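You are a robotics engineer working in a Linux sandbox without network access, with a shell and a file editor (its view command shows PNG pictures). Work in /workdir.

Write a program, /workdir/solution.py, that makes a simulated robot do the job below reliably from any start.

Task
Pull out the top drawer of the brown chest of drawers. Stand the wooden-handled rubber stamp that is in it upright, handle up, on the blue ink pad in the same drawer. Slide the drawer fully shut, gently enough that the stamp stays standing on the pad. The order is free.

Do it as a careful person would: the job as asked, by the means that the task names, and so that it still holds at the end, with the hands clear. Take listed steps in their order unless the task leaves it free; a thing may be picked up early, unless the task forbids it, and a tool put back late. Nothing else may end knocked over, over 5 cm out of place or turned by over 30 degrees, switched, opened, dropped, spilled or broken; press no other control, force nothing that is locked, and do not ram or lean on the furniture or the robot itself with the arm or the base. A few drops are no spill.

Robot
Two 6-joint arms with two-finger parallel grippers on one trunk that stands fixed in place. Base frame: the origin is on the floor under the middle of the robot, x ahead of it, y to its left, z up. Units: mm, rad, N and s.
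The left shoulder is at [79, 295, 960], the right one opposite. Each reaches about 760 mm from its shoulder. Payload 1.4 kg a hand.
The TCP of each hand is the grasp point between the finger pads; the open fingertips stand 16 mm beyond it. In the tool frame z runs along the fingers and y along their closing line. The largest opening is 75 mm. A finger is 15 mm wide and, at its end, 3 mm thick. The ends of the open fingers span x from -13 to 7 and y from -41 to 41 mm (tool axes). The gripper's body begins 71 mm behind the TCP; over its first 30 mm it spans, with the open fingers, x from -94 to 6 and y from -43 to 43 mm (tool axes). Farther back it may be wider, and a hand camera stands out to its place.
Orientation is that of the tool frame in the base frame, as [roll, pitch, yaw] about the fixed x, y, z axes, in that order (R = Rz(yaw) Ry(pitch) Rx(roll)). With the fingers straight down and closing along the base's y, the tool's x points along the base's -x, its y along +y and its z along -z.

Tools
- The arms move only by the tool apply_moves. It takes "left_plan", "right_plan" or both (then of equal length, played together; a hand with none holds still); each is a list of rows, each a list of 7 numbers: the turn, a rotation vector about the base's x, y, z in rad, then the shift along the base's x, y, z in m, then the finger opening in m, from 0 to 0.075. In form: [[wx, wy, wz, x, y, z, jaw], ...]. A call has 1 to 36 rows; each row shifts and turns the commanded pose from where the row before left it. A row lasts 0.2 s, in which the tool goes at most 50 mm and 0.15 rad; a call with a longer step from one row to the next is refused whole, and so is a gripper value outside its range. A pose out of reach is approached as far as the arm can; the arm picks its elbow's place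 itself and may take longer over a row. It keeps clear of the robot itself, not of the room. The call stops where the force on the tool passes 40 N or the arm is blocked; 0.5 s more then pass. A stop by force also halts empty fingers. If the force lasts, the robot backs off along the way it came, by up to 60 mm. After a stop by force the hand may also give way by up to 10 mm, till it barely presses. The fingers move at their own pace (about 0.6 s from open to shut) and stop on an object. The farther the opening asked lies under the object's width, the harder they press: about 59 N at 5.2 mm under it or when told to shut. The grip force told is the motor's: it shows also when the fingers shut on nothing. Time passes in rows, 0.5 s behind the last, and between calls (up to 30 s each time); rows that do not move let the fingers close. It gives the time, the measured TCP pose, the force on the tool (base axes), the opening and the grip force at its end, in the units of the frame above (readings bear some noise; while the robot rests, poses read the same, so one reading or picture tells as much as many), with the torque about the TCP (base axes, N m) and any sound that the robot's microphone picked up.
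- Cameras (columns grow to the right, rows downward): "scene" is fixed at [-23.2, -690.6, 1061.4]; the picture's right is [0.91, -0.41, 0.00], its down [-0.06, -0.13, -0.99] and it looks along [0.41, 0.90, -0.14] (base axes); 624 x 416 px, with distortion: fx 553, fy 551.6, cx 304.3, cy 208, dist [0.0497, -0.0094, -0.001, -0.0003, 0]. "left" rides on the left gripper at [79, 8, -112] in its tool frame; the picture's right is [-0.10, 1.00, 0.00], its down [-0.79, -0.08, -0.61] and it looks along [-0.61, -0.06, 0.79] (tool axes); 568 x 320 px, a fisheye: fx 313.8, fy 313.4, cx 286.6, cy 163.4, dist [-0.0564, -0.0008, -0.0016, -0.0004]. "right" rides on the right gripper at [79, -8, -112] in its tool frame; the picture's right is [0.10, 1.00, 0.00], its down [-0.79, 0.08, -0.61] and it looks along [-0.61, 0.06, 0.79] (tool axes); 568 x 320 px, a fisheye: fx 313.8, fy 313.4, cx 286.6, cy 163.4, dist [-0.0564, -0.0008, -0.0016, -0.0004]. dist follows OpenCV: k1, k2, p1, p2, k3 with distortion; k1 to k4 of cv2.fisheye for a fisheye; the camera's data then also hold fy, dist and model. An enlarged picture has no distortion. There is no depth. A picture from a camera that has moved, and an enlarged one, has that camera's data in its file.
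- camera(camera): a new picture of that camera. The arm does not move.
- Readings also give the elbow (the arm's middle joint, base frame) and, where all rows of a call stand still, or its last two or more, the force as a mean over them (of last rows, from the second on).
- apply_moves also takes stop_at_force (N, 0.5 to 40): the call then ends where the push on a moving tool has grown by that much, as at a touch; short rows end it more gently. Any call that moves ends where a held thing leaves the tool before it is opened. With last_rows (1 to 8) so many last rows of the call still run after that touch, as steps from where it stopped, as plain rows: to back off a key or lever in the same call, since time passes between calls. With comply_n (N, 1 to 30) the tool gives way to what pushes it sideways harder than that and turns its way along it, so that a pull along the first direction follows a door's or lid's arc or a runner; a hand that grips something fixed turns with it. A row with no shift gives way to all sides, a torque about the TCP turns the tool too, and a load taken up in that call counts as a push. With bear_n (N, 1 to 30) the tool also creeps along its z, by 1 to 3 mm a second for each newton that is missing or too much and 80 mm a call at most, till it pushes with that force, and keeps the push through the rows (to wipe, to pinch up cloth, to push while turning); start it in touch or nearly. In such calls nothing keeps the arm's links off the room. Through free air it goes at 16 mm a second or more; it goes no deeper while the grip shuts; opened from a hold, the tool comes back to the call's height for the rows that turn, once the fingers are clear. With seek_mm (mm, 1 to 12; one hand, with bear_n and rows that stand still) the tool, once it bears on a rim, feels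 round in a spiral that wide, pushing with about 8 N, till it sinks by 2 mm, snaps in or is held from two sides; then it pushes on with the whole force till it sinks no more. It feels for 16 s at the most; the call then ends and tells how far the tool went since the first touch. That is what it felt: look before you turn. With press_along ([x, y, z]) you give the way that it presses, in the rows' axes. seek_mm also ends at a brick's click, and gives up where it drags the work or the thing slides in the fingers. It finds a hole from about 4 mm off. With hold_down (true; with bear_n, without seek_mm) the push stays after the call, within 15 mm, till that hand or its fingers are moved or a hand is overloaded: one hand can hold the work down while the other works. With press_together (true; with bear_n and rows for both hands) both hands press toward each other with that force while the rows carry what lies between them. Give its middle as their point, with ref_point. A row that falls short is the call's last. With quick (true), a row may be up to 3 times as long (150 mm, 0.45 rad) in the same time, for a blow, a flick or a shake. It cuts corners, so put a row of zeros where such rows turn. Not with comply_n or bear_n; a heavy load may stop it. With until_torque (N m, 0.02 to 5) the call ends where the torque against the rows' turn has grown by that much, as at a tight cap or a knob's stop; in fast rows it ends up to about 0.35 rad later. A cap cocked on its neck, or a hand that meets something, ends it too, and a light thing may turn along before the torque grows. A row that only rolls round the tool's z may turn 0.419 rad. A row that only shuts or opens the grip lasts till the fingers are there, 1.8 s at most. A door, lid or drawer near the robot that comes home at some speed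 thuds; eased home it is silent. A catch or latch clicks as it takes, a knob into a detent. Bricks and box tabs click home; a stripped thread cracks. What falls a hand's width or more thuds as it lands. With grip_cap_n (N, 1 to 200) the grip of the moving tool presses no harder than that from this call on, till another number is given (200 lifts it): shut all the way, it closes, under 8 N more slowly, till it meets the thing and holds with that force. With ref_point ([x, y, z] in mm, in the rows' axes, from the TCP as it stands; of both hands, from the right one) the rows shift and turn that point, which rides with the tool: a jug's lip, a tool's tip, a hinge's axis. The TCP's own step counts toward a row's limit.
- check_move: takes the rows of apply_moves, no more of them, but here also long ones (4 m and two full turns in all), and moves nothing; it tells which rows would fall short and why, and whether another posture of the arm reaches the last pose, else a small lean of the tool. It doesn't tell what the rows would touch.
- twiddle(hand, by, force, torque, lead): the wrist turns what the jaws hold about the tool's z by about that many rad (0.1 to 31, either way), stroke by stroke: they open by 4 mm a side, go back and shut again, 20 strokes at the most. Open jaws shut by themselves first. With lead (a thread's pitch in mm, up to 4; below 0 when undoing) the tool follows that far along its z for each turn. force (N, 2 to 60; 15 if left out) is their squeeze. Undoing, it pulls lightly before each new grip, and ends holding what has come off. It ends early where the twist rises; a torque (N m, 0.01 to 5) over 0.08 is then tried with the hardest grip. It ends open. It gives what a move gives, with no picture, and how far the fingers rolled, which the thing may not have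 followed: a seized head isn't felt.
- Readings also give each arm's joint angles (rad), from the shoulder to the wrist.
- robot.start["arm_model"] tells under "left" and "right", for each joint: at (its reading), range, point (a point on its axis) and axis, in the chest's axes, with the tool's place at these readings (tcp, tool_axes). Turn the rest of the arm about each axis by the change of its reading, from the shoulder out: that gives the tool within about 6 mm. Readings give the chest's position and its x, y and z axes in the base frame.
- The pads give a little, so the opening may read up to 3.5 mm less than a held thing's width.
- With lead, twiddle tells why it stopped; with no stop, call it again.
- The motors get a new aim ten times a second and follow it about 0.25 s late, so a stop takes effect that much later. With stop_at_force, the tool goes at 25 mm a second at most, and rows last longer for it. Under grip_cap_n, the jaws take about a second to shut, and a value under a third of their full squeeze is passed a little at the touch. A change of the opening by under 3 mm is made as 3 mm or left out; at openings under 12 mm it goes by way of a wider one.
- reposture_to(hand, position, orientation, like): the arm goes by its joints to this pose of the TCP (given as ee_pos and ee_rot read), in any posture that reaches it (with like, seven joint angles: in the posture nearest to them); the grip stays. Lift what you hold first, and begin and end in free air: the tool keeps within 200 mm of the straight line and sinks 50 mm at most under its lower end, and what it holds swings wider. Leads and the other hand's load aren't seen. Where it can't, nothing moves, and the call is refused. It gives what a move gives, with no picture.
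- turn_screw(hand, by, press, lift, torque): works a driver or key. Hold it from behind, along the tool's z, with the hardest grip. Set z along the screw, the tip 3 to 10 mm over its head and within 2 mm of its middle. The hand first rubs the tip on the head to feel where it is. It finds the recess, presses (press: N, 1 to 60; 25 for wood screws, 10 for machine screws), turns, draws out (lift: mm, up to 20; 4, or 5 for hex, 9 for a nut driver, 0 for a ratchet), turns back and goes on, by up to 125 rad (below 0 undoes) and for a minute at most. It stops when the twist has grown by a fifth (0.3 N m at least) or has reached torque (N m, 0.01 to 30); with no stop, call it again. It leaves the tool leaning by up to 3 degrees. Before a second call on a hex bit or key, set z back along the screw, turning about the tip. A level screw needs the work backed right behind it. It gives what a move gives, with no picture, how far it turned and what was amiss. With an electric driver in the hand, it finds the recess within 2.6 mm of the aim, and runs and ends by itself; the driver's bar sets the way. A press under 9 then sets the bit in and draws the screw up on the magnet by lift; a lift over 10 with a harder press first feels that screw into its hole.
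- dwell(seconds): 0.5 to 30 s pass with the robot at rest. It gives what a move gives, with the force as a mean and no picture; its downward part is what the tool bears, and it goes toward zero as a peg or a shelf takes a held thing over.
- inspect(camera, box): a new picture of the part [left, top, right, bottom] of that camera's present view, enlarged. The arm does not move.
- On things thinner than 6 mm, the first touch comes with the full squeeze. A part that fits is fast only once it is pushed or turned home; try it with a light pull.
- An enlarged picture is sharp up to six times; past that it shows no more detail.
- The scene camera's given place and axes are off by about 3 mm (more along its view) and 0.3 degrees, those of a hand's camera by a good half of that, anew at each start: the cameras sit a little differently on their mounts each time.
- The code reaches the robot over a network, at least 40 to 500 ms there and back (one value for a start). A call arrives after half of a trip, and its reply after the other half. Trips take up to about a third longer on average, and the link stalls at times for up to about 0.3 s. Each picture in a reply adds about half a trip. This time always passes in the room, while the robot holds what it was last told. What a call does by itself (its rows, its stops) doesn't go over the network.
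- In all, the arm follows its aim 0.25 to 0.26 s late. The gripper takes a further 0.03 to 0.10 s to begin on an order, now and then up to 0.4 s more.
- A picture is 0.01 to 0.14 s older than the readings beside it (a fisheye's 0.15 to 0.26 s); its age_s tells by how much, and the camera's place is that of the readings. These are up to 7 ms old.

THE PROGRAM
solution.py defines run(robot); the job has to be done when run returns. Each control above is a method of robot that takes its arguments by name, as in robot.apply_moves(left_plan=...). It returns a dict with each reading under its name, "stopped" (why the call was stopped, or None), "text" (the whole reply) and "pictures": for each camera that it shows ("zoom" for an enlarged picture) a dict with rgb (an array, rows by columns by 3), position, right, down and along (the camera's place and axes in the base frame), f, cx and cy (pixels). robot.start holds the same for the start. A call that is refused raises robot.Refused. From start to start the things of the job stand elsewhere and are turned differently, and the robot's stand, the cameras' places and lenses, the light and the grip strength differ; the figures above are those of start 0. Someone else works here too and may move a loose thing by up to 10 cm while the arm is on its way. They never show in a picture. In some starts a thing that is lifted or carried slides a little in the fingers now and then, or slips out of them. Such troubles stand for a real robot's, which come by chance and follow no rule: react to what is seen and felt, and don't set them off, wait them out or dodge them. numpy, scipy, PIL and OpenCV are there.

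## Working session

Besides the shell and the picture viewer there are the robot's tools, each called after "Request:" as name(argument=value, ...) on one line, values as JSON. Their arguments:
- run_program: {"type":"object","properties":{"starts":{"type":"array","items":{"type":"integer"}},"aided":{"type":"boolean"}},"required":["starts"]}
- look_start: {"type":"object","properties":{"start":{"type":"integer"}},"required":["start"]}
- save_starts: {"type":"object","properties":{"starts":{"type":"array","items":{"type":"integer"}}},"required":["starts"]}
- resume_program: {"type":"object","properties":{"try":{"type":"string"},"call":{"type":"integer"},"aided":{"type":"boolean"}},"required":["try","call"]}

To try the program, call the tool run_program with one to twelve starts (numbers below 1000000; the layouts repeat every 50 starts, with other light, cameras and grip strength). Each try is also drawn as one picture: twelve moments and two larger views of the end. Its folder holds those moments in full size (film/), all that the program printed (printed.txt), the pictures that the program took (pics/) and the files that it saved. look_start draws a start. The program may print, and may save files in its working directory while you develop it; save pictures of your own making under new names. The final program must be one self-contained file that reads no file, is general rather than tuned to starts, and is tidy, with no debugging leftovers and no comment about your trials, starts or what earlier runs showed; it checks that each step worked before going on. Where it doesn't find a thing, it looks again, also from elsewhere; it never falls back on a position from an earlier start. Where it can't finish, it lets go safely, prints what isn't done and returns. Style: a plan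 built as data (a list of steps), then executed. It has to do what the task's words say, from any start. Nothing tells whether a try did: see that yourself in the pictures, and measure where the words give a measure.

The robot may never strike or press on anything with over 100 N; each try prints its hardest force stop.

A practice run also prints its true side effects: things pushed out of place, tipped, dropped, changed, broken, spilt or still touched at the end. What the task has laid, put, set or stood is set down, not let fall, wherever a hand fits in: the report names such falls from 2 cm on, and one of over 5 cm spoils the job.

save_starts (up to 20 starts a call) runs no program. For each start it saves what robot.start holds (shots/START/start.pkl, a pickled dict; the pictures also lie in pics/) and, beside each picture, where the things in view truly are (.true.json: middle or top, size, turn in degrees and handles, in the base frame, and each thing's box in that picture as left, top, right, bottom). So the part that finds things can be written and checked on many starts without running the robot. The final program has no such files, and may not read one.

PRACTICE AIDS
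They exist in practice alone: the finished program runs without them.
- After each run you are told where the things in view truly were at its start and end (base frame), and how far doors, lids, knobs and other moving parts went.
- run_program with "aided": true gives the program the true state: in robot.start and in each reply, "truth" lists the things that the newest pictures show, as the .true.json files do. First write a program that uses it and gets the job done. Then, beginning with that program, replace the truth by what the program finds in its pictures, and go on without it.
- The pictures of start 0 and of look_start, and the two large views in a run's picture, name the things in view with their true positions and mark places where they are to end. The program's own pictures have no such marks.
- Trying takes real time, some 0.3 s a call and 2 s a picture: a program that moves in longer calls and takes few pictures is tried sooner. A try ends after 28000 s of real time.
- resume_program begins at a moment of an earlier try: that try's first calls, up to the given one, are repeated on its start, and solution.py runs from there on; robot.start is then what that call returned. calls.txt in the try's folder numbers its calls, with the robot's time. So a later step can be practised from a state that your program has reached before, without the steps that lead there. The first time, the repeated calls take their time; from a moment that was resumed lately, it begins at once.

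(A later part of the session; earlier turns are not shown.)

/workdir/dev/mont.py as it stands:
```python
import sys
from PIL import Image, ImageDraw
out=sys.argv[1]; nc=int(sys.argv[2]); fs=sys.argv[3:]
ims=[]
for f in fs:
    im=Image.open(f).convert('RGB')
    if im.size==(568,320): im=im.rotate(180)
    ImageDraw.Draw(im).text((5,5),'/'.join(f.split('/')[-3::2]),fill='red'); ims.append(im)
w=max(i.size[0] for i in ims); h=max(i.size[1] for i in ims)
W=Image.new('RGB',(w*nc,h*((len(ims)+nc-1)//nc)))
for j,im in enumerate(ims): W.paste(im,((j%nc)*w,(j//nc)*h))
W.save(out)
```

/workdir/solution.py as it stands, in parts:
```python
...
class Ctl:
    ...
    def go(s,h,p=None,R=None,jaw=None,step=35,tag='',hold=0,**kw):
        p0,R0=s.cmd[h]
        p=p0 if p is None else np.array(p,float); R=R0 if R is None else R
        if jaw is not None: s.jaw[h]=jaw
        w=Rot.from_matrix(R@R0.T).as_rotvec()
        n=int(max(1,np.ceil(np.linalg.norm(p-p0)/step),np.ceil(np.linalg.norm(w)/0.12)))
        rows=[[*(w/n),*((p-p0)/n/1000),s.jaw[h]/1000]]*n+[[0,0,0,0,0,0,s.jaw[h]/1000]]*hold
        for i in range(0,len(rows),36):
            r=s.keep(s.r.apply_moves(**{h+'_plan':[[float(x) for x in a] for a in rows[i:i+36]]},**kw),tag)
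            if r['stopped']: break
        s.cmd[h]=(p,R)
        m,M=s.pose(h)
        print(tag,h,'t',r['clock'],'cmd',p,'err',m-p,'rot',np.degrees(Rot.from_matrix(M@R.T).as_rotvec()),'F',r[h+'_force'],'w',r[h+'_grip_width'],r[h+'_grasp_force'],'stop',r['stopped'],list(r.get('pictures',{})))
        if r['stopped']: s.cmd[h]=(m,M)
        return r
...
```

View /workdir/pics/m.png

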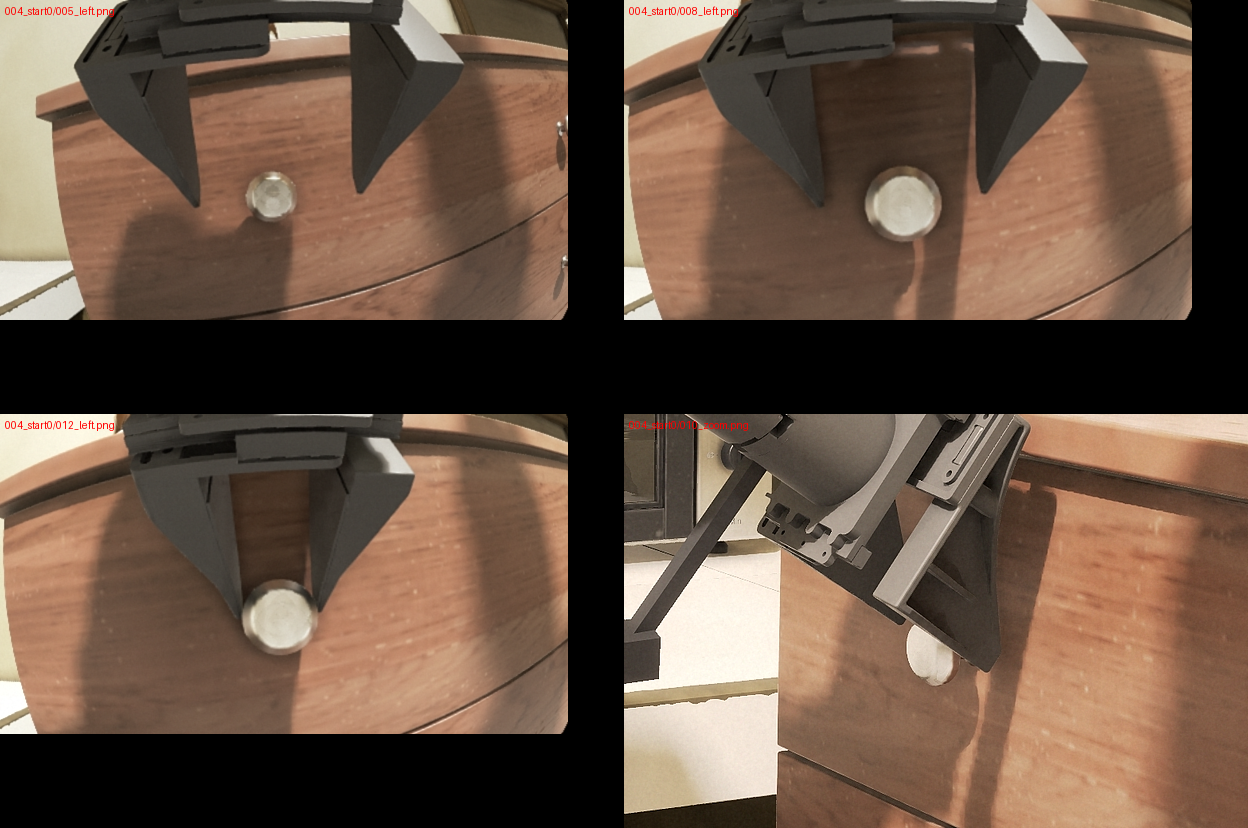

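```bash
cd /workdir; cat > dev/base.py <<'E'
import numpy as np, pickle, cv2
from scipy.spatial.transform import Rotation as Rot
np.set_printoptions(precision=2,suppress=True,linewidth=150)
DOWN=np.diag([-1.,1,-1])
def rx(a): c,s=np.cos(a),np.sin(a); return np.array([[1,0,0],[0,c,-s],[0,s,c]])
def ry(a): c,s=np.cos(a),np.sin(a); return np.array([[c,0,s],[0,1,0],[-s,0,c]])
def rz(a): c,s=np.cos(a),np.sin(a); return np.array([[c,-s,0],[s,c,0],[0,0,1]])
def ori(yaw,tilt,roll=0):
    return rz(np.radians(yaw))@ry(-np.radians(tilt))@DOWN@rz(np.radians(roll))
class Kin:
    def __init__(s,start,hand):
        m=start['arm_model'][hand]
        idx=[0,1,3,4,5,6]
        at=np.array(m['at'])[idx]; s.rng=np.array(m['range'])[idx]
        o=np.array(start['chest position'])
        pt=np.array(m['point'])[idx]+o; ax=np.array(m['axis'])[idx]
        ref=np.array([0,0,np.pi/2,0,np.pi/2,0])
        R=np.eye(3); t=np.zeros(3); P=[];A=[]
        for p,a,d in zip(pt,ax,ref-at):
            P.append(R@p+t); A.append(R@a)
            r=Rot.from_rotvec(a/np.linalg.norm(a)*d).as_matrix()
            t=t+R@(p-r@p); R=R@r
        tcp=R@(np.array(m['tcp'])+o)+t
        s.R0=ry(np.pi/2)
        s.o=np.array([P[0][0],P[0][1],P[1][2]]); s.d0=P[1][0]-P[0][0]
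        s.l1=P[2][2]-P[1][2]; f=P[3]-P[2]; s.l2=np.hypot(f[0],f[2]); s.a2=np.arctan2(f[0],f[2])
        s.l3=P[4][0]-P[3][0]
        s.w=s.R0.T@(np.array([P[4][0],P[3][1],P[3][2]])-tcp)
        s.sg=np.sign([A[0][2],A[4][2],A[5][0]])
    def fk(s,q,full=False):
        Z=rz(s.sg[0]*q[0]); a1=q[1]; a2=q[1]+q[2]-np.pi/2+s.a2; a=q[1]+q[2]-np.pi/2+q[3]
        p2=np.array([s.d0,0,0]); p3=p2+s.l1*np.array([np.sin(a1),0,np.cos(a1)])
        p4=p3+s.l2*np.array([np.sin(a2),0,np.cos(a2)]); W=p4+s.l3*np.array([np.cos(a),0,-np.sin(a)])
        R=Z@ry(a)@rz(s.sg[1]*(q[4]-np.pi/2))@rx(s.sg[2]*q[5])@s.R0
        p=s.o+Z@W-R@s.w
        if full: return p,R,np.array([s.o+Z@x for x in (p2,p3,p4,W)])
        return p,R
    def ik(s,p,R):
        W=p+R@s.w-s.o
        psi=np.arctan2(W[1],W[0]); M=rz(-psi)@R@s.R0.T
        a=np.arctan2(-M[2,0],M[0,0]); b=np.arcsin(np.clip(M[1,0],-1,1)); c=np.arctan2(-M[1,2],M[1,1])
        if a<-np.pi/2: a+=2*np.pi
        u=np.hypot(W[0],W[1])-s.d0-s.l3*np.cos(a); v=W[2]+s.l3*np.sin(a)
        ce=(u*u+v*v-s.l1**2-s.l2**2)/(2*s.l1*s.l2)
        if abs(ce)>1: return None,-1.
        e=np.arccos(ce); q1=np.arctan2(u,v)-np.arctan2(s.l2*np.sin(e),s.l1+s.l2*ce)
        q2=e+np.pi/2-s.a2
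        q=np.array([s.sg[0]*psi,q1,q2,a-q1-q2+np.pi/2,s.sg[1]*b+np.pi/2,s.sg[2]*c])
        return q,min(np.min(q-s.rng[:,0]),np.min(s.rng[:,1]-q),e-0.2)
class Ctl:
    def __init__(s,robot):
        s.r=robot; s.last=robot.start; s.log=[('start',robot.start)]
        s.cmd={h:s.pose(h) for h in ('left','right')}
        s.jaw={h:min(75,s.last[h+'_grip_width']+.1) for h in s.cmd}
        s.K={h:Kin(robot.start,h) for h in s.cmd}
    def pose(s,h):
        return np.array(s.last[h+'_ee_pos'],float),Rot.from_euler('xyz',s.last[h+'_ee_rot']).as_matrix()
    def keep(s,r,tag):
        s.log.append((tag,r))
        if 'left_ee_pos' in r: s.last=r
        return r
    def play(s,h,poses,tag='',hold=0,**kw):
        rows=[]; p0,R0=s.cmd[h]
        for p,R in poses:
            rows.append([*Rot.from_matrix(R@R0.T).as_rotvec(),*((p-p0)/1000),s.jaw[h]/1000]); p0,R0=p,R
        rows+=[[0,0,0,0,0,0,s.jaw[h]/1000]]*hold
        for i in range(0,len(rows),36):
            r=s.keep(s.r.apply_moves(**{h+'_plan':[[float(x) for x in a] for a in rows[i:i+36]]},**kw),tag)
            bad=[k for k in r if 'out of reach' in k]
            if r['stopped'] or bad: break
        s.cmd[h]=(p0,R0)
        m,M=s.pose(h)
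        print(tag,h,'t',r['clock'],'cmd',p0,'err',m-p0,'rot',np.degrees(Rot.from_matrix(M@R0.T).as_rotvec()),'F',r[h+'_force'],'w',r[h+'_grip_width'],r[h+'_grasp_force'],'stop',r['stopped'],[(k,r[k]) for k in r if 'reach' in k or 'sound' in k or 'heard' in k])
        if r['stopped'] or bad: s.cmd[h]=(m,M)
        return r
    def go(s,h,p=None,R=None,jaw=None,step=35,**kw):
        p0,R0=s.cmd[h]
        p=p0 if p is None else np.array(p,float); R=R0 if R is None else R
        if jaw is not None: s.jaw[h]=jaw
        w=Rot.from_matrix(R@R0.T).as_rotvec()
        n=int(max(1,np.ceil(np.linalg.norm(p-p0)/step),np.ceil(np.linalg.norm(w)/0.12)))
        return s.play(h,[(p0+(p-p0)*t,Rot.from_rotvec(w*t).as_matrix()@R0) for t in np.arange(1,n+1)/n],**kw)
    def goj(s,h,p,R,jaw=None,**kw):
        K=s.K[h]; q0,_=K.ik(*s.cmd[h]); q1,m=K.ik(np.array(p,float),R)
        assert m>0,(m,q1)
        if jaw is not None: s.jaw[h]=jaw
        n=1
        while True:
            P=[K.fk(q0+(q1-q0)*t) for t in np.arange(n+1)/n]
            if all(np.linalg.norm(a[0]-b[0])<42 and Rot.from_matrix(a[1]@b[1].T).magnitude()<0.135 for a,b in zip(P,P[1:])): break
            n+=1
        return s.play(h,P[1:],**kw)
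    def cam(s,c,tag=''):
        return s.keep(s.r.camera(camera=c),tag)
    def save(s):
        pickle.dump(s.log,open('log.pkl','wb'))
E
cat > dev/t2.py <<'E'
from base import *
s=pickle.load(open('../shots/0/start.pkl','rb'))
K={h:Kin(s,h) for h in ['left','right']}
for h in K: print(vars(K[h]))
for tag,r in pickle.load(open('../runs/004_start0/log.pkl','rb')):
  if 'left_ee_pos' in r and tag:
    for h in K:
        q=np.array(r[h+'_joint angles'])[[0,1,3,4,5,6]]
        p,R=K[h].fk(q); M=Rot.from_euler('xyz',r[h+'_ee_rot']).as_matrix()
        print(tag,h,p-r[h+'_ee_pos'],np.degrees(Rot.from_matrix(M@R.T).magnitude()).round(2),K[h].ik(p,R)[0]-q)
# view poses looking down
for h in K:
  cam=np.array([79,8 if h=='left' else -8,-112.])
  for tgt in [(420,0),(420,200),(420,-200),(350,0)]:
    for z in [1100,1150,1200,1250]:
      best=[]
      for yaw in range(-180,180,15):
        for tilt in [-38,-30,-20,-10,0]:
            R=ori(yaw,tilt); p=np.array([*tgt,z])-R@cam
            q,m=K[h].ik(p,R)
            if m>0.05: best.append((yaw,tilt)); break
      print(h,tgt,z,best)
E
cd dev; python3 t2.py
```

```text
{'rng': array([[-2.58,  3.02],
       [-1.54,  2.06],
       [ 0.03,  3.05],
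       [-1.54,  1.54],
       [ 0.03,  3.11],
       [-2.06,  2.06]]), 'R0': array([[ 0.,  0.,  1.],
       [ 0.,  1.,  0.],
       [-1.,  0.,  0.]]), 'o': array([ 60. , 300.1, 960. ]), 'd0': np.float64(19.984945057937708), 'l1': np.float64(264.00187268187847), 'l2': np.float64(252.24720018214697), 'a2': np.float64(1.3303723703907278), 'l3': np.float64(74.0694926291917), 'w': array([ -44.04,   -0.01, -166.26]), 'sg': array([-1.,  1., -1.])}
{'rng': array([[-2.58,  3.02],
       [-1.54,  2.06],
       [ 0.03,  3.05],
       [-1.54,  1.54],
       [ 0.03,  3.11],
       [-2.06,  2.06]]), 'R0': array([[ 0.,  0.,  1.],
       [ 0.,  1.,  0.],
       [-1.,  0.,  0.]]), 'o': array([  60. , -299.9,  960. ]), 'd0': np.float64(19.94089157816913), 'l1': np.float64(264.00552746926564), 'l2': np.float64(252.28407966757948), 'a2': np.float64(1.3305009731558917), 'l3': np.float64(74.04492395110265), 'w': array([ -43.95,   -0.04, -166.25]), 'sg': array([ 1., -1.,  1.])}
park left [-0.23  0.39  0.15] 0.06 [ 0.  0. -0.  0.  0.  0.]
park right [-0.24  0.23 -0.22] 0.09 [-0.  0. -0.  0.  0. -0.]
pre left [0.22 0.06 0.07] 0.04 [ 0. -0.  0.  0.  0.  0.]
pre right [-0.34  0.23 -0.22] 0.09 [-0.  0. -0.  0.  0. -0.]
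pre2 left [ 0.13 -0.2  -0.2 ] 0.09 [ 0.  0.  0. -0.  0.  0.]
pre2 right [-0.34  0.23 -0.22] 0.09 [-0.  0. -0.  0.  0. -0.]
at left [0.27 0.42 0.44] 0.09 [ 0. -0. -0.  0.  0. -0.]
at right [-0.34  0.23 -0.22] 0.09 [-0.  0. -0.  0.  0. -0.]
grip left [-0.18  0.11  0.05] 0.02 [ 0.  0.  0. -0.  0.  0.]
grip right [-0.34  0.23 -0.22] 0.09 [-0.  0. -0.  0.  0. -0.]
pull left [ 0.03 -0.31  0.23] 0.03 [-0.  0.  0. -0.  0. -0.]
pull right [-0.24  0.23 -0.22] 0.09 [-0.  0. -0.  0.  0. -0.]
pull left [ 0.44  0.49 -0.06] 0.06 [-0.  0. -0.  0.  0. -0.]
pull right [-0.24  0.23 -0.22] 0.09 [-0.  0. -0.  0.  0. -0.]
pull left [-0.26  0.09 -0.4 ] 0.07 [ 0. -0.  0.  0.  0.  0.]
pull right [-0.24  0.23 -0.22] 0.09 [-0.  0. -0.  0.  0. -0.]
pull left [ 0.01  0.12 -0.32] 0.08 [ 0.  0. -0.  0.  0.  0.]
pull right [-0.24  0.23 -0.22] 0.09 [-0.  0. -0.  0.  0. -0.]
pull left [-0.49  0.4  -0.35] 0.14 [ 0. -0.  0.  0.  0.  0.]
pull right [-0.24  0.23 -0.22] 0.09 [-0.  0. -0.  0.  0. -0.]
look left [-0.39  0.4  -0.25] 0.14 [ 0. -0.  0.  0.  0.  0.]
look right [-0.21  0.42 -0.22] 0.07 [-0.  0.  0.  0.  0.  0.]
look left [-0.39  0.4  -0.25] 0.14 [ 0. -0.  0.  0.  0.  0.]
look right [0.03 0.47 0.13] 0.07 [-0. -0.  0. -0.  0. -0.]
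left (420, 0) 1100 [(-165, -30), (-150, -38), (60, -38), (75, -38), (90, -10)]
left (420, 0) 1150 [(-165, -30), (-150, -38), (75, -38)]
left (420, 0) 1200 [(-165, -30)]
left (420, 0) 1250 []
left (420, 200) 1100 [(-135, -38), (-120, -38), (-105, -38), (75, -38), (90, -38), (105, -38)]
left (420, 200) 1150 [(-135, -38), (-120, -38), (90, -38), (105, -38)]
left (420, 200) 1200 [(-135, -38), (105, -38)]
left (420, 200) 1250 []
left (420, -200) 1100 []
left (420, -200) 1150 []
left (420, -200) 1200 []
left (420, -200) 1250 []
left (350, 0) 1100 [(-165, -38), (-150, -38), (60, -38), (75, -38)]
left (350, 0) 1150 [(-165, -38), (-150, -38), (60, -38), (75, -38)]
left (350, 0) 1200 [(-165, -38), (75, -38)]
left (350, 0) 1250 []
right (420, 0) 1100 [(-90, -10), (-75, -38), (-60, -38), (150, -38), (165, -30)]
right (420, 0) 1150 [(-75, -38), (150, -38), (165, -30)]
right (420, 0) 1200 [(165, -30)]
right (420, 0) 1250 []
right (420, 200) 1100 []
right (420, 200) 1150 []
right (420, 200) 1200 []
right (420, 200) 1250 []
right (420, -200) 1100 [(-105, -38), (-90, -38), (-75, -38), (105, -38), (120, -38), (135, -38)]
right (420, -200) 1150 [(-105, -38), (-90, -38), (120, -38), (135, -38)]
right (420, -200) 1200 [(-105, -38), (135, -38)]
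right (420, -200) 1250 []
right (350, 0) 1100 [(-75, -38), (-60, -38), (150, -38), (165, -38)]
right (350, 0) 1150 [(-75, -38), (-60, -38), (150, -38), (165, -38)]
right (350, 0) 1200 [(-75, -38), (165, -38)]
right (350, 0) 1250 []
```

```bash
cd /workdir; cat > dev/e2.py <<'E'
CAM={'left':np.array([79,8,-112.]),'right':np.array([79,-8,-112.])}
PARK=np.array([0,-0.6,1.9,1.35,np.pi/2,0])
def run(robot):
    c=Ctl(robot)
    try:
        tr={t['name']:t for t in robot.start['truth']}
        D=tr['top chest drawer']; H=np.array(D['handles']); v=H[0]-H[1]; v/=np.linalg.norm(v); u=np.array([v[1],-v[0],0]); yaw=np.degrees(np.arctan2(u[1],u[0]))
        best=None
        for h in c.K:
            for k in H:
                for tilt in [50]:
                    R=ori(yaw,tilt); far=-1; mm=9
                    for d in range(0,331,10):
                        p=k-d*u; q,m=c.K[h].ik(p,R)
                        if m<0.08 or (p+R@CAM[h])[0]<165 or p[0]<200: break
                        far=d; mm=min(m,mm)
                    if best is None or (far,mm)>best[0]: best=((far,mm),h,k,R)
        (far,mm),h,k,R=best; print(best)
        o='left' if h=='right' else 'right'
        c.goj(o,*c.K[o].fk(PARK),tag='park')
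        c.goj(h,k-150*u+[0,0,60],R,tag='pre')
        c.go(h,k-70*u+[0,0,5],R,tag='pre2')
        c.cam(h,'knob')
        c.go(h,k-2*u+[0,0,-4],R,tag='at',step=15)
        c.go(h,jaw=0,tag='grip')
        c.cam(h,'grip')
        c.go(h,k-(far+2)*u+[0,0,-4],R,tag='pull',step=10)
        m,M=c.pose(h)
        c.go(h,m,R,tag='relax',step=10)
        c.go(h,jaw=60,tag='open')
        c.go(h,m-15*u+[0,0,30],R,tag='back')
        c.go(h,m-15*u+[0,0,160],R,tag='up',jaw=75)
        seen={}
        for hh in [h,o]:
            sg=1 if hh=='left' else -1
            n=0
            for side in [0,150,-150]:
                cands=[]
                tgt=H.mean(0)-(far/2-20)*u+v*side
                for z in [1120,1150,1180]:
                    for yw in range(-180,180,10):
                        for tilt in [-38,-30,-20]:
                            R=ori(yw,tilt); p=np.array([*tgt[:2],z])-R@CAM[hh]
                            q,m=c.K[hh].ik(p,R)
                            if m>0.08 and abs(yw)<130: cands.append((z-tilt*3+m*50,p,R))
                if not cands: continue
                _,p,R=max(cands,key=lambda a:a[0])
                c.goj(hh,p,R,tag='view')
                r=c.cam(hh,'view'); seen.update({t['name']:t for t in r['truth']})
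                n+=1
                if n==2: break
            c.goj(hh,*c.K[hh].fk(PARK),tag='park')
        now=seen['top chest drawer']['now']; print('now',now)
        O=H.mean(0)-now*u
        for n,t in seen.items():
            if t['centre'][2]<900 and 'size' in t:
                d=np.array(t['centre'])-O
                print('THING',n,'u,v',round(d@u),round(d@v),'z',t['foot_top_z'],t['size'],'yaw',round(t['yaw']-yaw),'tilt',t['tilt'],{k:t[k] for k in t if k not in('name','centre','size','yaw','tilt','foot_top_z')})
    finally: c.save()
E
cat dev/base.py dev/e2.py > solution.py
```

```text
(no output)
```

Request:
run_program(starts=[0,4,8], aided=true)

```text
start 0: the program ran to its end; ended at 41 s after 22 calls; force stops 0; side effects: none; picture: runs/005_start0/film.png
truly, at the start (base frame, mm): top chest drawer middle [755.0, 0.0, 810.0], slid to 0.0 (shut 0.0, open 343.0); heel strap middle [650.0, 190.0, 1015.0], turned to 0.0 degrees (shut 0.0, open 150.0); heel strap middle [650.0, 280.0, 1015.0], turned to 0.0 degrees (shut 0.0, open 150.0); left finished sandal middle [701.0, 191.0, 991.0], turned 0.0 degrees; right finished sandal middle [701.0, 279.0, 991.0], turned 0.0 degrees
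truly, at the end (base frame, mm): top chest drawer middle [538.0, 0.0, 810.0], slid to 216.4 (shut 0.0, open 343.0); size stamp middle [472.0, -146.0, 808.0], turned -48.0 degrees; ink pad middle [581.0, 28.0, 777.0], turned -155.0 degrees; tape measure middle [512.0, -281.0, 803.0], turned -70.0 degrees; heel strap middle [650.0, 280.0, 1015.0], turned to 0.0 degrees (shut 0.0, open 150.0); heel strap middle [650.0, 190.0, 1015.0], turned to 0.0 degrees (shut 0.0, open 150.0)
truly, parts that move: top chest drawer slides from 0 (shut) to 343 (open) mm: 0 at the start, 0 to 240.4 on the way, 216.4 at the end; heel strap turns from 0 (shut) to 150 (open) degrees: 0 at the start, 0 to 0 on the way, 0 at the end; heel strap turns from 0 (shut) to 150 (open) degrees: 0 at the start, 0 to 0 on the way, 0 at the end; second chest drawer slides from 0 (shut) to 343 (open) mm: 0 at the start, 0 to 0 on the way, 0 at the end; kitchen scale tare button slides from 0 (shut) to 2 (open) mm: -0 at the start, -0 to -0 on the way, -0 at the end
[-0.02  0.21  0.18] F [-3.4, 0.7, 3.2] w 74.9 0.1 stop None []
at left t 7.8 cmd [583. 201. 827.] err [-3.3 -0.5  4. ] rot [ 0.13 -0.19  0.54] F [-12.5, 0.7, 2.5] w 74.9 0.0 stop None []
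grip left t 9.2 cmd [583. 201. 827.] err [-2.3 -0.6  4.8] rot [-0.06 -0.31  0.31] F [-8.1, 1.0, 3.4] w 34.3 58.9 stop None []
pull left t 15.6 cmd [303. 201. 827.] err [36.  -1.5  5.7] rot [-0.63 -2.32  0.98] F [17.0, -3.4, -7.9] w 34.1 59.1 stop None [('left hand out of reach, approached as far as the arm can', "row 27 (row 27: the arm would meet the robot's body; short by 10.0 mm and 0.0 rad)")]
relax left t 16.5 cmd [339.  199.5 832.7] err [-0.9 -0.2 -0.3] rot [-0.23 -0.88  0.83] F [12.2, -6.1, -8.9] w 34.3 58.4 stop None []
open left t 17.7 cmd [339.  199.5 832.7] err [-10.9   2.2  -3.4] rot [ 0.4   1.7  -0.03] F [2.1, -0.5, -1.2] w 60.0 0.1 stop None []
back left t 18.6 cmd [324.  199.5 862.7] err [  2.7   3.  -33.3] rot [0.56 1.93 0.02] F [2.4, -1.1, -1.0] w 60.0 0.1 stop None [('left hand out of reach, approached as far as the arm can', "row 1 (row 1: the arm would meet the robot's body; short by 32.0 mm and 0.0 rad)")]
up left t 20.0 cmd [324.  199.5 992.7] err [  -1.6    4.4 -161.6] rot [ 1.01  2.72 -0.42] F [0.3, -0.9, -2.7] w 74.9 0.0 stop None [('left hand out of reach, approached as far as the arm can', "row 1 (row 1: the arm would meet the robot's body; short by 27.0 mm and 0.0 rad)")]
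view left t 24.4 cmd [ 471.71   -7.99 1013.11] err [ 0.59 -2.31  4.59] rot [ 0.6  -1.24  0.13] F [-1.3, 0.0, -0.1] w 74.9 0.0 stop None []
view left t 26.2 cmd [ 474.04  144.79 1043.11] err [ 3.26 -2.19 -2.31] rot [ 1.16 -0.24  0.23] F [-1.7, -0.5, -0.9] w 74.9 0.0 stop None []
park left t 30.5 cmd [ 225.53  300.11 1068.65] err [ 4.27 -4.21  5.15] rot [-1.13 -1.06 -0.42] F [1.2, 0.2, 4.2] w 74.9 0.1 stop None []
view right t 34.5 cmd [ 471.71    7.99 1013.11] err [ 0.69 -2.89  1.39] rot [-0.15 -0.51 -0.05] F [-12.0, -3.8, -3.7] w 74.9 0.2 stop None []
view right t 36.4 cmd [ 474.04 -144.79 1043.11] err [ 1.86  0.99 -4.11] rot [-0.21  0.52  0.19] F [7.5, 0.5, 2.7] w 74.9 0.1 stop None []
park right t 40.6 cmd [ 225.6  -299.86 1068.7 ] err [3.9  0.76 2.  ] rot [ 0.28 -0.77 -0.34] F [1.0, -2.0, 2.6] w 74.9 0.0 stop None []
now 216.4
THING size stamp u,v 103 -146 z [769.0, 847.0] [62.0, 30.0, 78.0] yaw -48 tilt 0 {}
THING ink pad u,v 212 28 z [769.0, 785.0] [110.0, 144.0, 16.0] yaw -155 tilt 0 {}
THING tape measure u,v 143 -281 z [769.0, 836.0] [72.0, 32.0, 67.0] yaw -70 tilt 1 {}

start 4: the program ran to its end; ended at 34 s after 18 calls; force stops 0; side effects: none; picture: runs/005_start4/film.png
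truly, at the start (base frame, mm): top chest drawer middle [710.0, -710.0, 810.0], slid to 0.0 (shut 0.0, open 343.0); marker pen middle [467.0, -849.0, 959.0], turned -125.0 degrees
truly, at the end (base frame, mm): top chest drawer middle [553.0, -553.0, 810.0], slid to 222.7 (shut 0.0, open 343.0); size stamp middle [569.0, -544.0, 808.0], turned -118.0 degrees; ink pad middle [808.0, -544.0, 777.0], turned 140.0 degrees
truly, parts that move: top chest drawer slides from 0 (shut) to 343 (open) mm: 0 at the start, 0 to 222.7 on the way, 222.7 at the end; kitchen scale tare button slides from 0 (shut) to 2 (open) mm: -0 at the start, -0 to -0 on the way, -0 at the end; second chest drawer slides from 0 (shut) to 343 (open) mm: 0 at the start, 0 to 0 on the way, 0 at the end; heel strap turns from 0 (shut) to 150 (open) degrees: 0 at the start, 0 to 0 on the way, 0 at the end; heel strap turns from 0 (shut) to 150 (open) degrees: 0 at the start, 0 to 0 on the way, 0 at the end; heel strap turns from 0 (shut) to 150 (open) degrees: 0 at the start, 0 to 0 on the way, 0 at the end
((250, np.float64(0.3346037501545336)), 'right', array([ 448., -733.,  831.]), array([[-0.45,  0.71,  0.54],
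       [ 0.45,  0.71, -0.54],
       [-0.77,  0.  , -0.64]]))
park left t 2.9 cmd [ 225.54  300.17 1068.52] err [3.36 1.13 3.48] rot [ 0.08 -0.83  0.25] F [0.9, -1.5, 3.7] w 75.1 0.0 stop None []
pre right t 5.5 cmd [ 341.93 -626.93  891.  ] err [-1.43 -1.27 -3.6 ] rot [ 0.33  0.94 -0.12] F [0.1, -3.3, 1.5] w 75.1 0.1 stop None []
pre2 right t 6.8 cmd [ 398.5 -683.5  836. ] err [-2.4 -0.6  0.5] rot [0.01 0.36 0.33] F [-4.6, 5.7, 1.7] w 75.1 0.1 stop None []
at right t 9.0 cmd [ 446.59 -731.59  827.  ] err [-7.99  6.79  5.3 ] rot [1.42 0.98 1.16] F [-15.6, 13.4, 3.8] w 74.9 0.1 stop None []
grip right t 10.3 cmd [ 446.59 -731.59  827.  ] err [-5.79  8.89  4.4 ] rot [1.61 0.8  1.41] F [-13.2, 13.0, 4.0] w 33.8 50.8 stop None []
pull right t 16.5 cmd [ 269.81 -554.81  827.  ] err [  8.29 -11.49   3.5 ] rot [-1.72 -1.39 -0.31] F [9.5, -12.3, -6.5] w 34.2 51.2 stop None []
relax right t 17.6 cmd [ 278.1 -566.3  830.5] err [ 0.1 -0.6 -0.3] rot [-0.46 -0.54 -0.23] F [-0.2, 0.1, 1.3] w 34.0 50.7 stop None []
open right t 18.8 cmd [ 278.1 -566.3  830.5] err [-1.2  1.5 -2.7] rot [ 0.36  0.02 -0.12] F [1.0, 0.7, -3.3] w 60.1 0.1 stop None []
back right t 19.8 cmd [ 267.49 -555.69  860.5 ] err [-0.09  1.19  0.1 ] rot [ 0.16 -0.03 -0.08] F [2.0, 0.1, -2.1] w 60.1 0.1 stop None []
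up right t 21.4 cmd [ 267.49 -555.69  990.5 ] err [-1.79  1.69 -5.1 ] rot [ 0.69  0.34 -0.41] F [1.3, 1.4, -3.2] w 75.1 0.0 stop None []
view right t 26.4 cmd [ 508.25 -522.96 1013.11] err [-2.75  0.06  1.89] rot [ 0.52 -0.58 -0.54] F [-11.8, 0.1, -4.3] w 75.1 0.1 stop None []
view right t 28.4 cmd [ 401.15 -627.53 1043.11] err [-0.25 -3.77  0.09] rot [-0.    0.58 -0.02] F [5.4, -1.8, 0.8] w 75.1 0.0 stop None []
park right t 32.5 cmd [ 225.63 -299.92 1068.53] err [ 2.07 -1.78  2.47] rot [-0.53 -0.54  0.03] F [2.1, -2.7, 2.3] w 75.1 0.1 stop None []
park left t 33.5 cmd [ 225.54  300.17 1068.52] err [3.36 1.03 3.48] rot [-0.03 -0.83  0.19] F [1.8, -1.5, 1.5] w 75.1 0.0 stop None []
now 222.7
THING size stamp u,v 175 18 z [769.0, 847.0] [62.0, 30.0, 78.0] yaw -73 tilt 0 {}
THING ink pad u,v 344 187 z [769.0, 785.0] [110.0, 144.0, 16.0] yaw 185 tilt 0 {}
THING tape measure u,v 267 -250 z [769.0, 836.0] [72.0, 32.0, 67.0] yaw -70 tilt 1 {}

start 8: the program ran to its end; ended at 39 s after 22 calls; force stops 0; side effects: none; picture: runs/005_start8/film.png
truly, at the start (base frame, mm): top chest drawer middle [705.0, -50.0, 810.0], slid to 0.0 (shut 0.0, open 343.0); heel strap middle [600.0, 140.0, 1015.0], turned to 0.0 degrees (shut 0.0, open 150.0); heel strap middle [600.0, 230.0, 1015.0], turned to 0.0 degrees (shut 0.0, open 150.0); left finished sandal middle [650.0, 141.0, 991.0], turned 0.0 degrees; right finished sandal middle [650.0, 229.0, 991.0], turned 0.0 degrees; index card middle [670.0, -130.0, 951.0], turned -90.0 degrees
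truly, at the end (base frame, mm): top chest drawer middle [532.0, -50.0, 810.0], slid to 172.3 (shut 0.0, open 343.0); size stamp middle [529.0, -36.0, 808.0], turned -133.0 degrees; ink pad middle [592.0, 113.0, 777.0], turned 68.0 degrees; heel strap middle [600.0, 230.0, 1015.0], turned to 0.0 degrees (shut 0.0, open 150.0); heel strap middle [600.0, 140.0, 1015.0], turned to 0.0 degrees (shut 0.0, open 150.0); tape measure middle [506.0, -158.0, 803.0], turned -70.0 degrees; marker pen middle [630.0, -320.0, 959.0], turned -80.0 degrees; right finished sandal middle [650.0, 229.0, 991.0], turned 0.0 degrees
truly, parts that move: top chest drawer slides from 0 (shut) to 343 (open) mm: 0 at the start, 0 to 192.6 on the way, 172.3 at the end; heel strap turns from 0 (shut) to 150 (open) degrees: 0 at the start, 0 to 0 on the way, 0 at the end; heel strap turns from 0 (shut) to 150 (open) degrees: 0 at the start, 0 to 0 on the way, 0 at the end; second chest drawer slides from 0 (shut) to 343 (open) mm: 0 at the start, 0 to 0 on the way, 0 at the end; kitchen scale tare button slides from 0 (shut) to 2 (open) mm: -0 at the start, -0 to -0 on the way, -0 at the end
 ] rot [0.17 0.21 0.29] F [-6.0, 2.5, 1.9] w 75.0 0.2 stop None []
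at left t 7.9 cmd [533. 151. 827.] err [-0.7 -0.5  4.3] rot [-0.2  -0.71  0.36] F [-6.3, 1.9, 2.2] w 75.0 0.1 stop None []
grip left t 9.2 cmd [533. 151. 827.] err [-0.4  2.   3.6] rot [ 0.21 -0.59  0.57] F [-4.1, 1.0, 2.1] w 34.2 59.4 stop None []
pull left t 14.5 cmd [303. 151. 827.] err [35.1  0.9  4.4] rot [ 0.44 -2.2  -0.05] F [14.6, 3.3, -3.0] w 34.2 59.8 stop None [('left hand out of reach, approached as far as the arm can', "row 22 (row 22: the arm would meet the robot's body; short by 9.0 mm and 0.0 rad)")]
relax left t 15.4 cmd [338.1 151.9 831.4] err [-0.7  0.1  0.2] rot [ 0.13 -0.82  0.14] F [11.2, 1.1, -3.8] w 34.2 60.2 stop None []
open left t 16.5 cmd [338.1 151.9 831.4] err [-11.   -1.5  -2.4] rot [-0.48  1.3  -0.06] F [1.6, -1.0, -2.1] w 60.2 0.1 stop None []
back left t 17.4 cmd [323.1 151.9 861.4] err [  4.   -1.5 -32.4] rot [-0.48  1.41 -0.05] F [2.7, -1.0, -1.4] w 60.2 0.0 stop None [('left hand out of reach, approached as far as the arm can', "row 1 (row 1: the arm would meet the robot's body; short by 34.0 mm and 0.0 rad)")]
up left t 18.8 cmd [323.1 151.9 991.4] err [   1.     1.2 -162.6] rot [ 0.22  2.1  -0.08] F [1.1, -0.3, -2.4] w 75.0 0.1 stop None [('left hand out of reach, approached as far as the arm can', "row 1 (row 1: the arm would meet the robot's body; short by 29.0 mm and 0.0 rad)")]
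view left t 22.9 cmd [ 446.71  -57.99 1043.11] err [-1.41 -2.61  6.09] rot [ 0.13 -0.97  0.34] F [1.5, 0.0, 0.4] w 75.0 0.0 stop None []
view left t 24.6 cmd [ 448.     93.3  1043.11] err [ 0.9  -2.2  -2.01] rot [0.8  0.9  0.91] F [5.9, -1.4, 2.6] w 75.0 0.0 stop None []
park left t 28.6 cmd [ 225.78  299.98 1068.6 ] err [ 3.02 -4.68  5.1 ] rot [-0.88 -0.37  0.24] F [1.7, -1.5, 4.1] w 75.0 0.1 stop None []
view right t 32.3 cmd [ 448.    -43.3  1043.11] err [-1.7  -3.7  -0.41] rot [-0.59 -0.07 -0.04] F [-8.1, -3.0, -2.7] w 75.0 0.0 stop None []
view right t 34.1 cmd [ 449.04 -194.79 1043.11] err [ 2.86 -2.41 -4.91] rot [-0.44  0.24  0.23] F [4.2, -0.9, 1.6] w 75.0 0.2 stop None []
park right t 38.4 cmd [ 225.73 -300.   1068.61] err [ 0.07 -0.7   1.19] rot [ 0.08 -0.2  -0.05] F [-0.1, -2.8, -0.1] w 75.0 0.1 stop None []
now 172.3
THING size stamp u,v 166 14 z [769.0, 847.0] [62.0, 30.0, 78.0] yaw -133 tilt 0 {}
THING ink pad u,v 229 163 z [769.0, 785.0] [110.0, 144.0, 16.0] yaw 68 tilt 0 {}
THING tape measure u,v 143 -108 z [769.0, 836.0] [72.0, 32.0, 67.0] yaw -70 tilt 1 {}
```

```bash
cd /workdir; ls runs/005_*/pics | grep png | tr '\n' ' '; python3 dev/mont.py pics/m.png 3 $(ls runs/005_start{0,4,8}/pics/0[1-9]*.png)
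```

```text
000_left.png 000_right.png 000_scene.png 005_left.png 008_left.png 017_left.png 019_left.png 023_right.png 026_right.png 000_left.png 000_right.png 000_scene.png 005_right.png 008_right.png 018_right.png 020_right.png 000_left.png 000_right.png 000_scene.png 005_left.png 008_left.png 017_left.png 019_left.png 023_right.png 026_right.png 
```

View /workdir/pics/m.png

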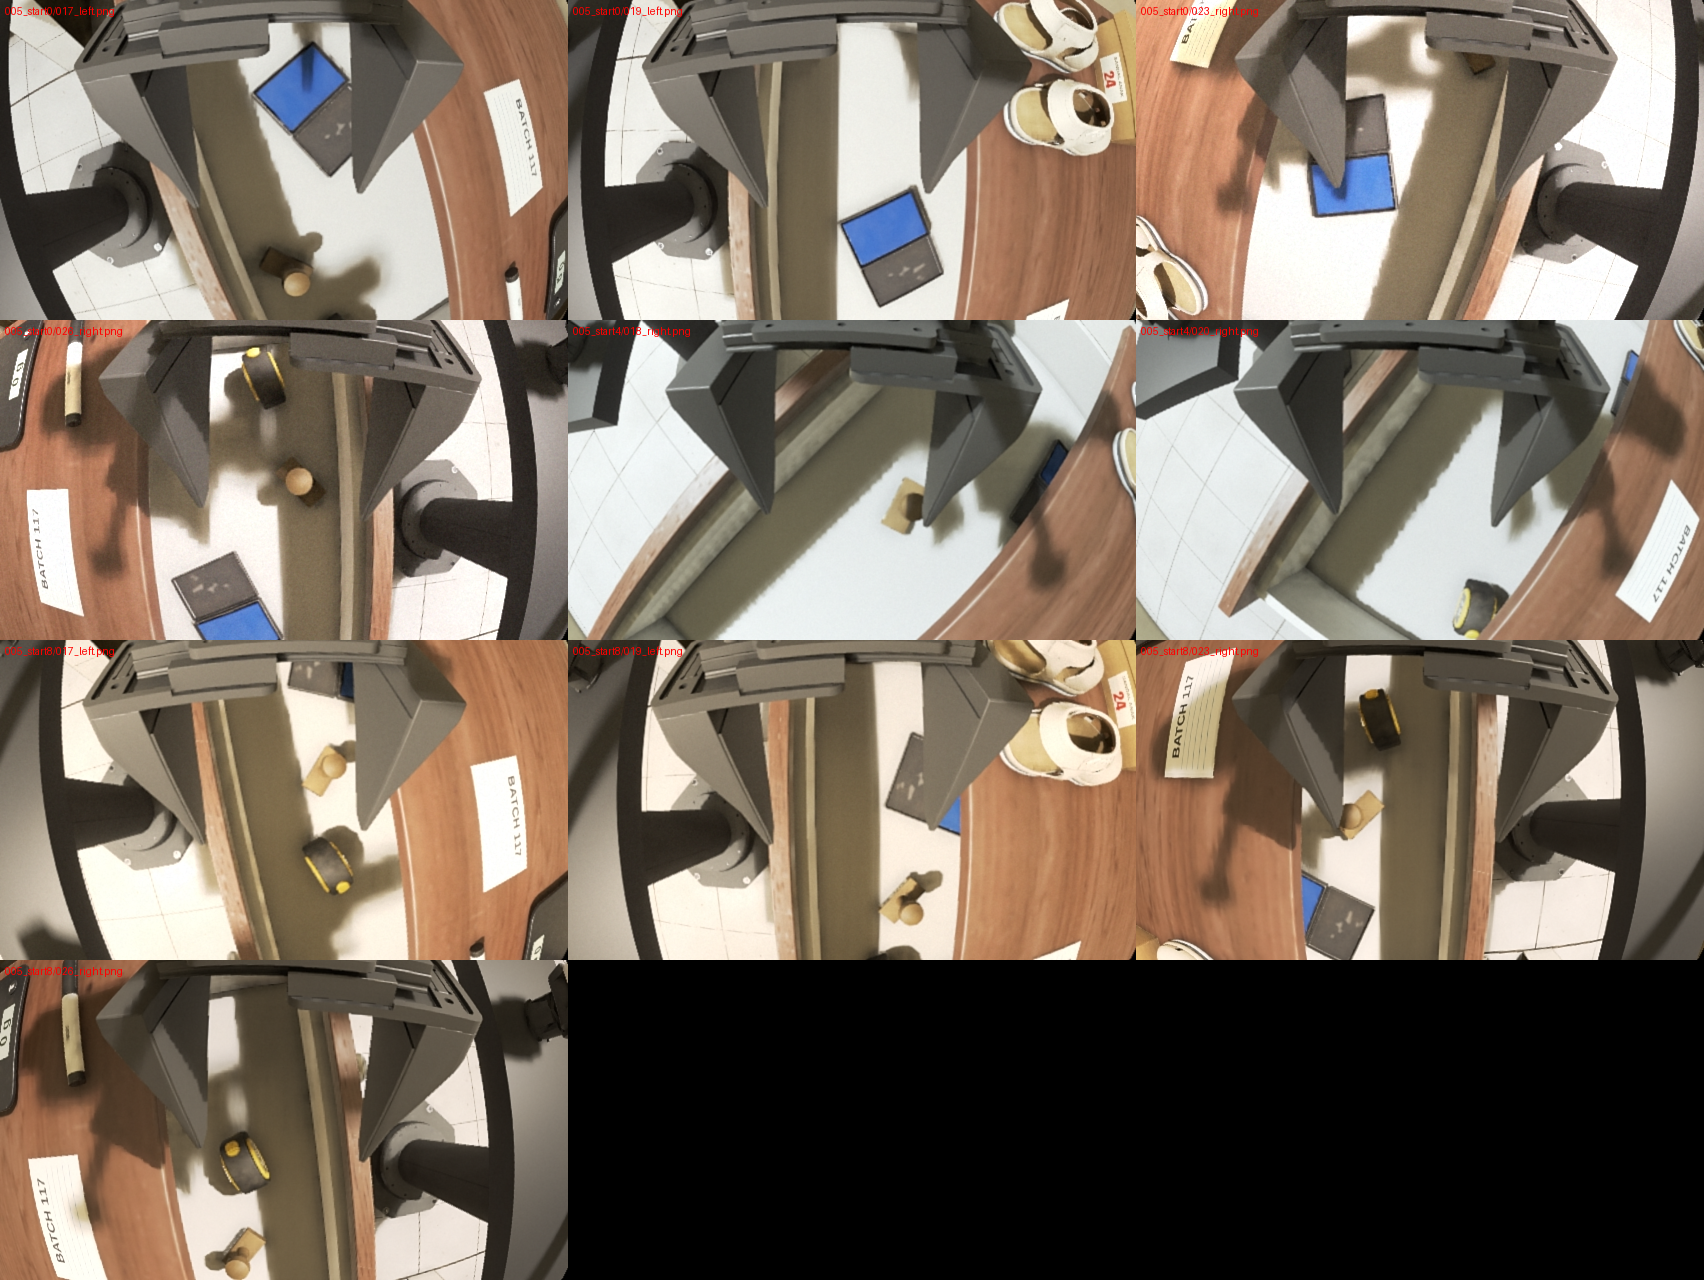

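```bash
cd /workdir; cat > dev/camlib.py <<'E'
import numpy as np, cv2
class Cam:
    def __init__(s,pic):
        s.rgb=pic.get('rgb'); s.t=np.array(pic['position'],float)
        M=np.array([pic['right'],pic['down'],pic['along']],float).T
        U,_,V=np.linalg.svd(M); s.R=U@V
        s.K=np.array([[pic['f'],0,pic['cx']],[0,pic.get('fy',pic['f']),pic['cy']],[0,0,1.]])
        s.model=pic.get('model'); s.dist=np.array(pic.get('dist',[0,0,0,0,0]),float)
    def projc(s,X):
        X=np.asarray(X,float); x,y,z=X[...,0],X[...,1],X[...,2]
        if s.model=='fisheye':
            r=np.hypot(x,y)+1e-9; th=np.arctan2(r,z); t2=np.minimum(th,1.4)**2; k=s.dist
            g=th*(1+t2*(k[0]+t2*(k[1]+t2*(k[2]+t2*k[3]))))/r; a,b=x*g,y*g
        else:
            z=np.maximum(z,1e-3); a,b=x/z,y/z; r2=np.minimum(a*a+b*b,1.5); k=s.dist
            g=1+r2*(k[0]+r2*(k[1]+r2*k[4]))
            a,b=a*g+2*k[2]*a*b+k[3]*(r2+2*a*a),b*g+k[2]*(r2+2*b*b)+2*k[3]*a*b
        return np.stack([a*s.K[0,0]+s.K[0,2],b*s.K[1,1]+s.K[1,2]],-1)
    def proj(s,P): return s.projc((np.asarray(P,float)-s.t)@s.R)
    def rayc(s,px):
        px=np.asarray(px,float); sh=px.shape[:-1]; p=px.reshape(-1,1,2)
        n=(cv2.fisheye.undistortPoints(p,s.K,s.dist) if s.model=='fisheye' else cv2.undistortPoints(p,s.K,s.dist)).reshape(*sh,2)
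        d=np.concatenate([n,np.ones((*sh,1))],-1); return d/np.linalg.norm(d,axis=-1,keepdims=True)
    def ray(s,px): return s.rayc(px)@s.R.T
    def onz(s,px,z):
        d=s.ray(px); return s.t+d*((z-s.t[2])/d[...,2:3])
def tri(obs):
    A=np.zeros((3,3)); b=np.zeros(3)
    for c,px in obs:
        d=c.ray(px); M=np.eye(3)-np.outer(d,d); A+=M; b+=M@c.t
    return np.linalg.solve(A,b)
E
cat > dev/t3.py <<'E'
from camlib import *
import pickle,json
np.set_printoptions(precision=1,suppress=True,linewidth=150)
S={i:pickle.load(open(f'../shots/{i}/start.pkl','rb')) for i in range(30)}
C={i:Cam(S[i]['pictures']['scene']) for i in S}
# slab right-front top corner
print(tri([(C[3],(331,190)),(C[4],(364,221)),(C[5],(371,172))]))
print(tri([(C[3],(331,214)),(C[4],(364,247)),(C[5],(372,195))]))
print(tri([(C[1],(184,218)),(C[2],(231,219)),(C[9],(209,241))]))
def chest(i):
    t=[x for c in ['scene','left','right'] for x in json.load(open(f'../shots/{i}/pics/000_{c}.true.json'))['things'] if x['name']=='top chest drawer'][0]
    H=np.array(t['handles']); v=H[0]-H[1]; v/=np.linalg.norm(v); u=np.array([v[1],-v[0],0]); O=H.mean(0); O[2]=0
    return O,np.array([u,v,[0,0,1]]).T
if __name__=='__main__':
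    # rectified front views
    out=[]
    for i in [5,6,8,18]:
        O,R=chest(i); v,z=np.meshgrid(np.arange(450,-450,-1.),np.arange(1050,550,-1.))
        P=np.stack([v*0+20,v,z],-1)@R.T+O
        m=C[i].proj(P).astype('f4'); im=cv2.remap(C[i].rgb,m,None,cv2.INTER_CUBIC)
        for a in range(0,900,50): cv2.line(im,(a,0),(a,8),(255,0,0)); cv2.putText(im,str(450-a),(a,20),0,.35,(255,0,0))
        for a in range(0,500,50): cv2.line(im,(0,a),(8,a),(255,0,0)); cv2.putText(im,str(1050-a),(10,a+4),0,.35,(255,0,0))
        out.append(im)
    cv2.imwrite('../pics/m.png',np.vstack([np.hstack(out[:2]),np.hstack(out[2:])])[...,::-1])
E
cd dev; python3 t3.py
```

```text
[ 166.6 -433.8  861.6]
[ 164.2 -433.5  799.7]
[166.1 427.3 841.8]
```

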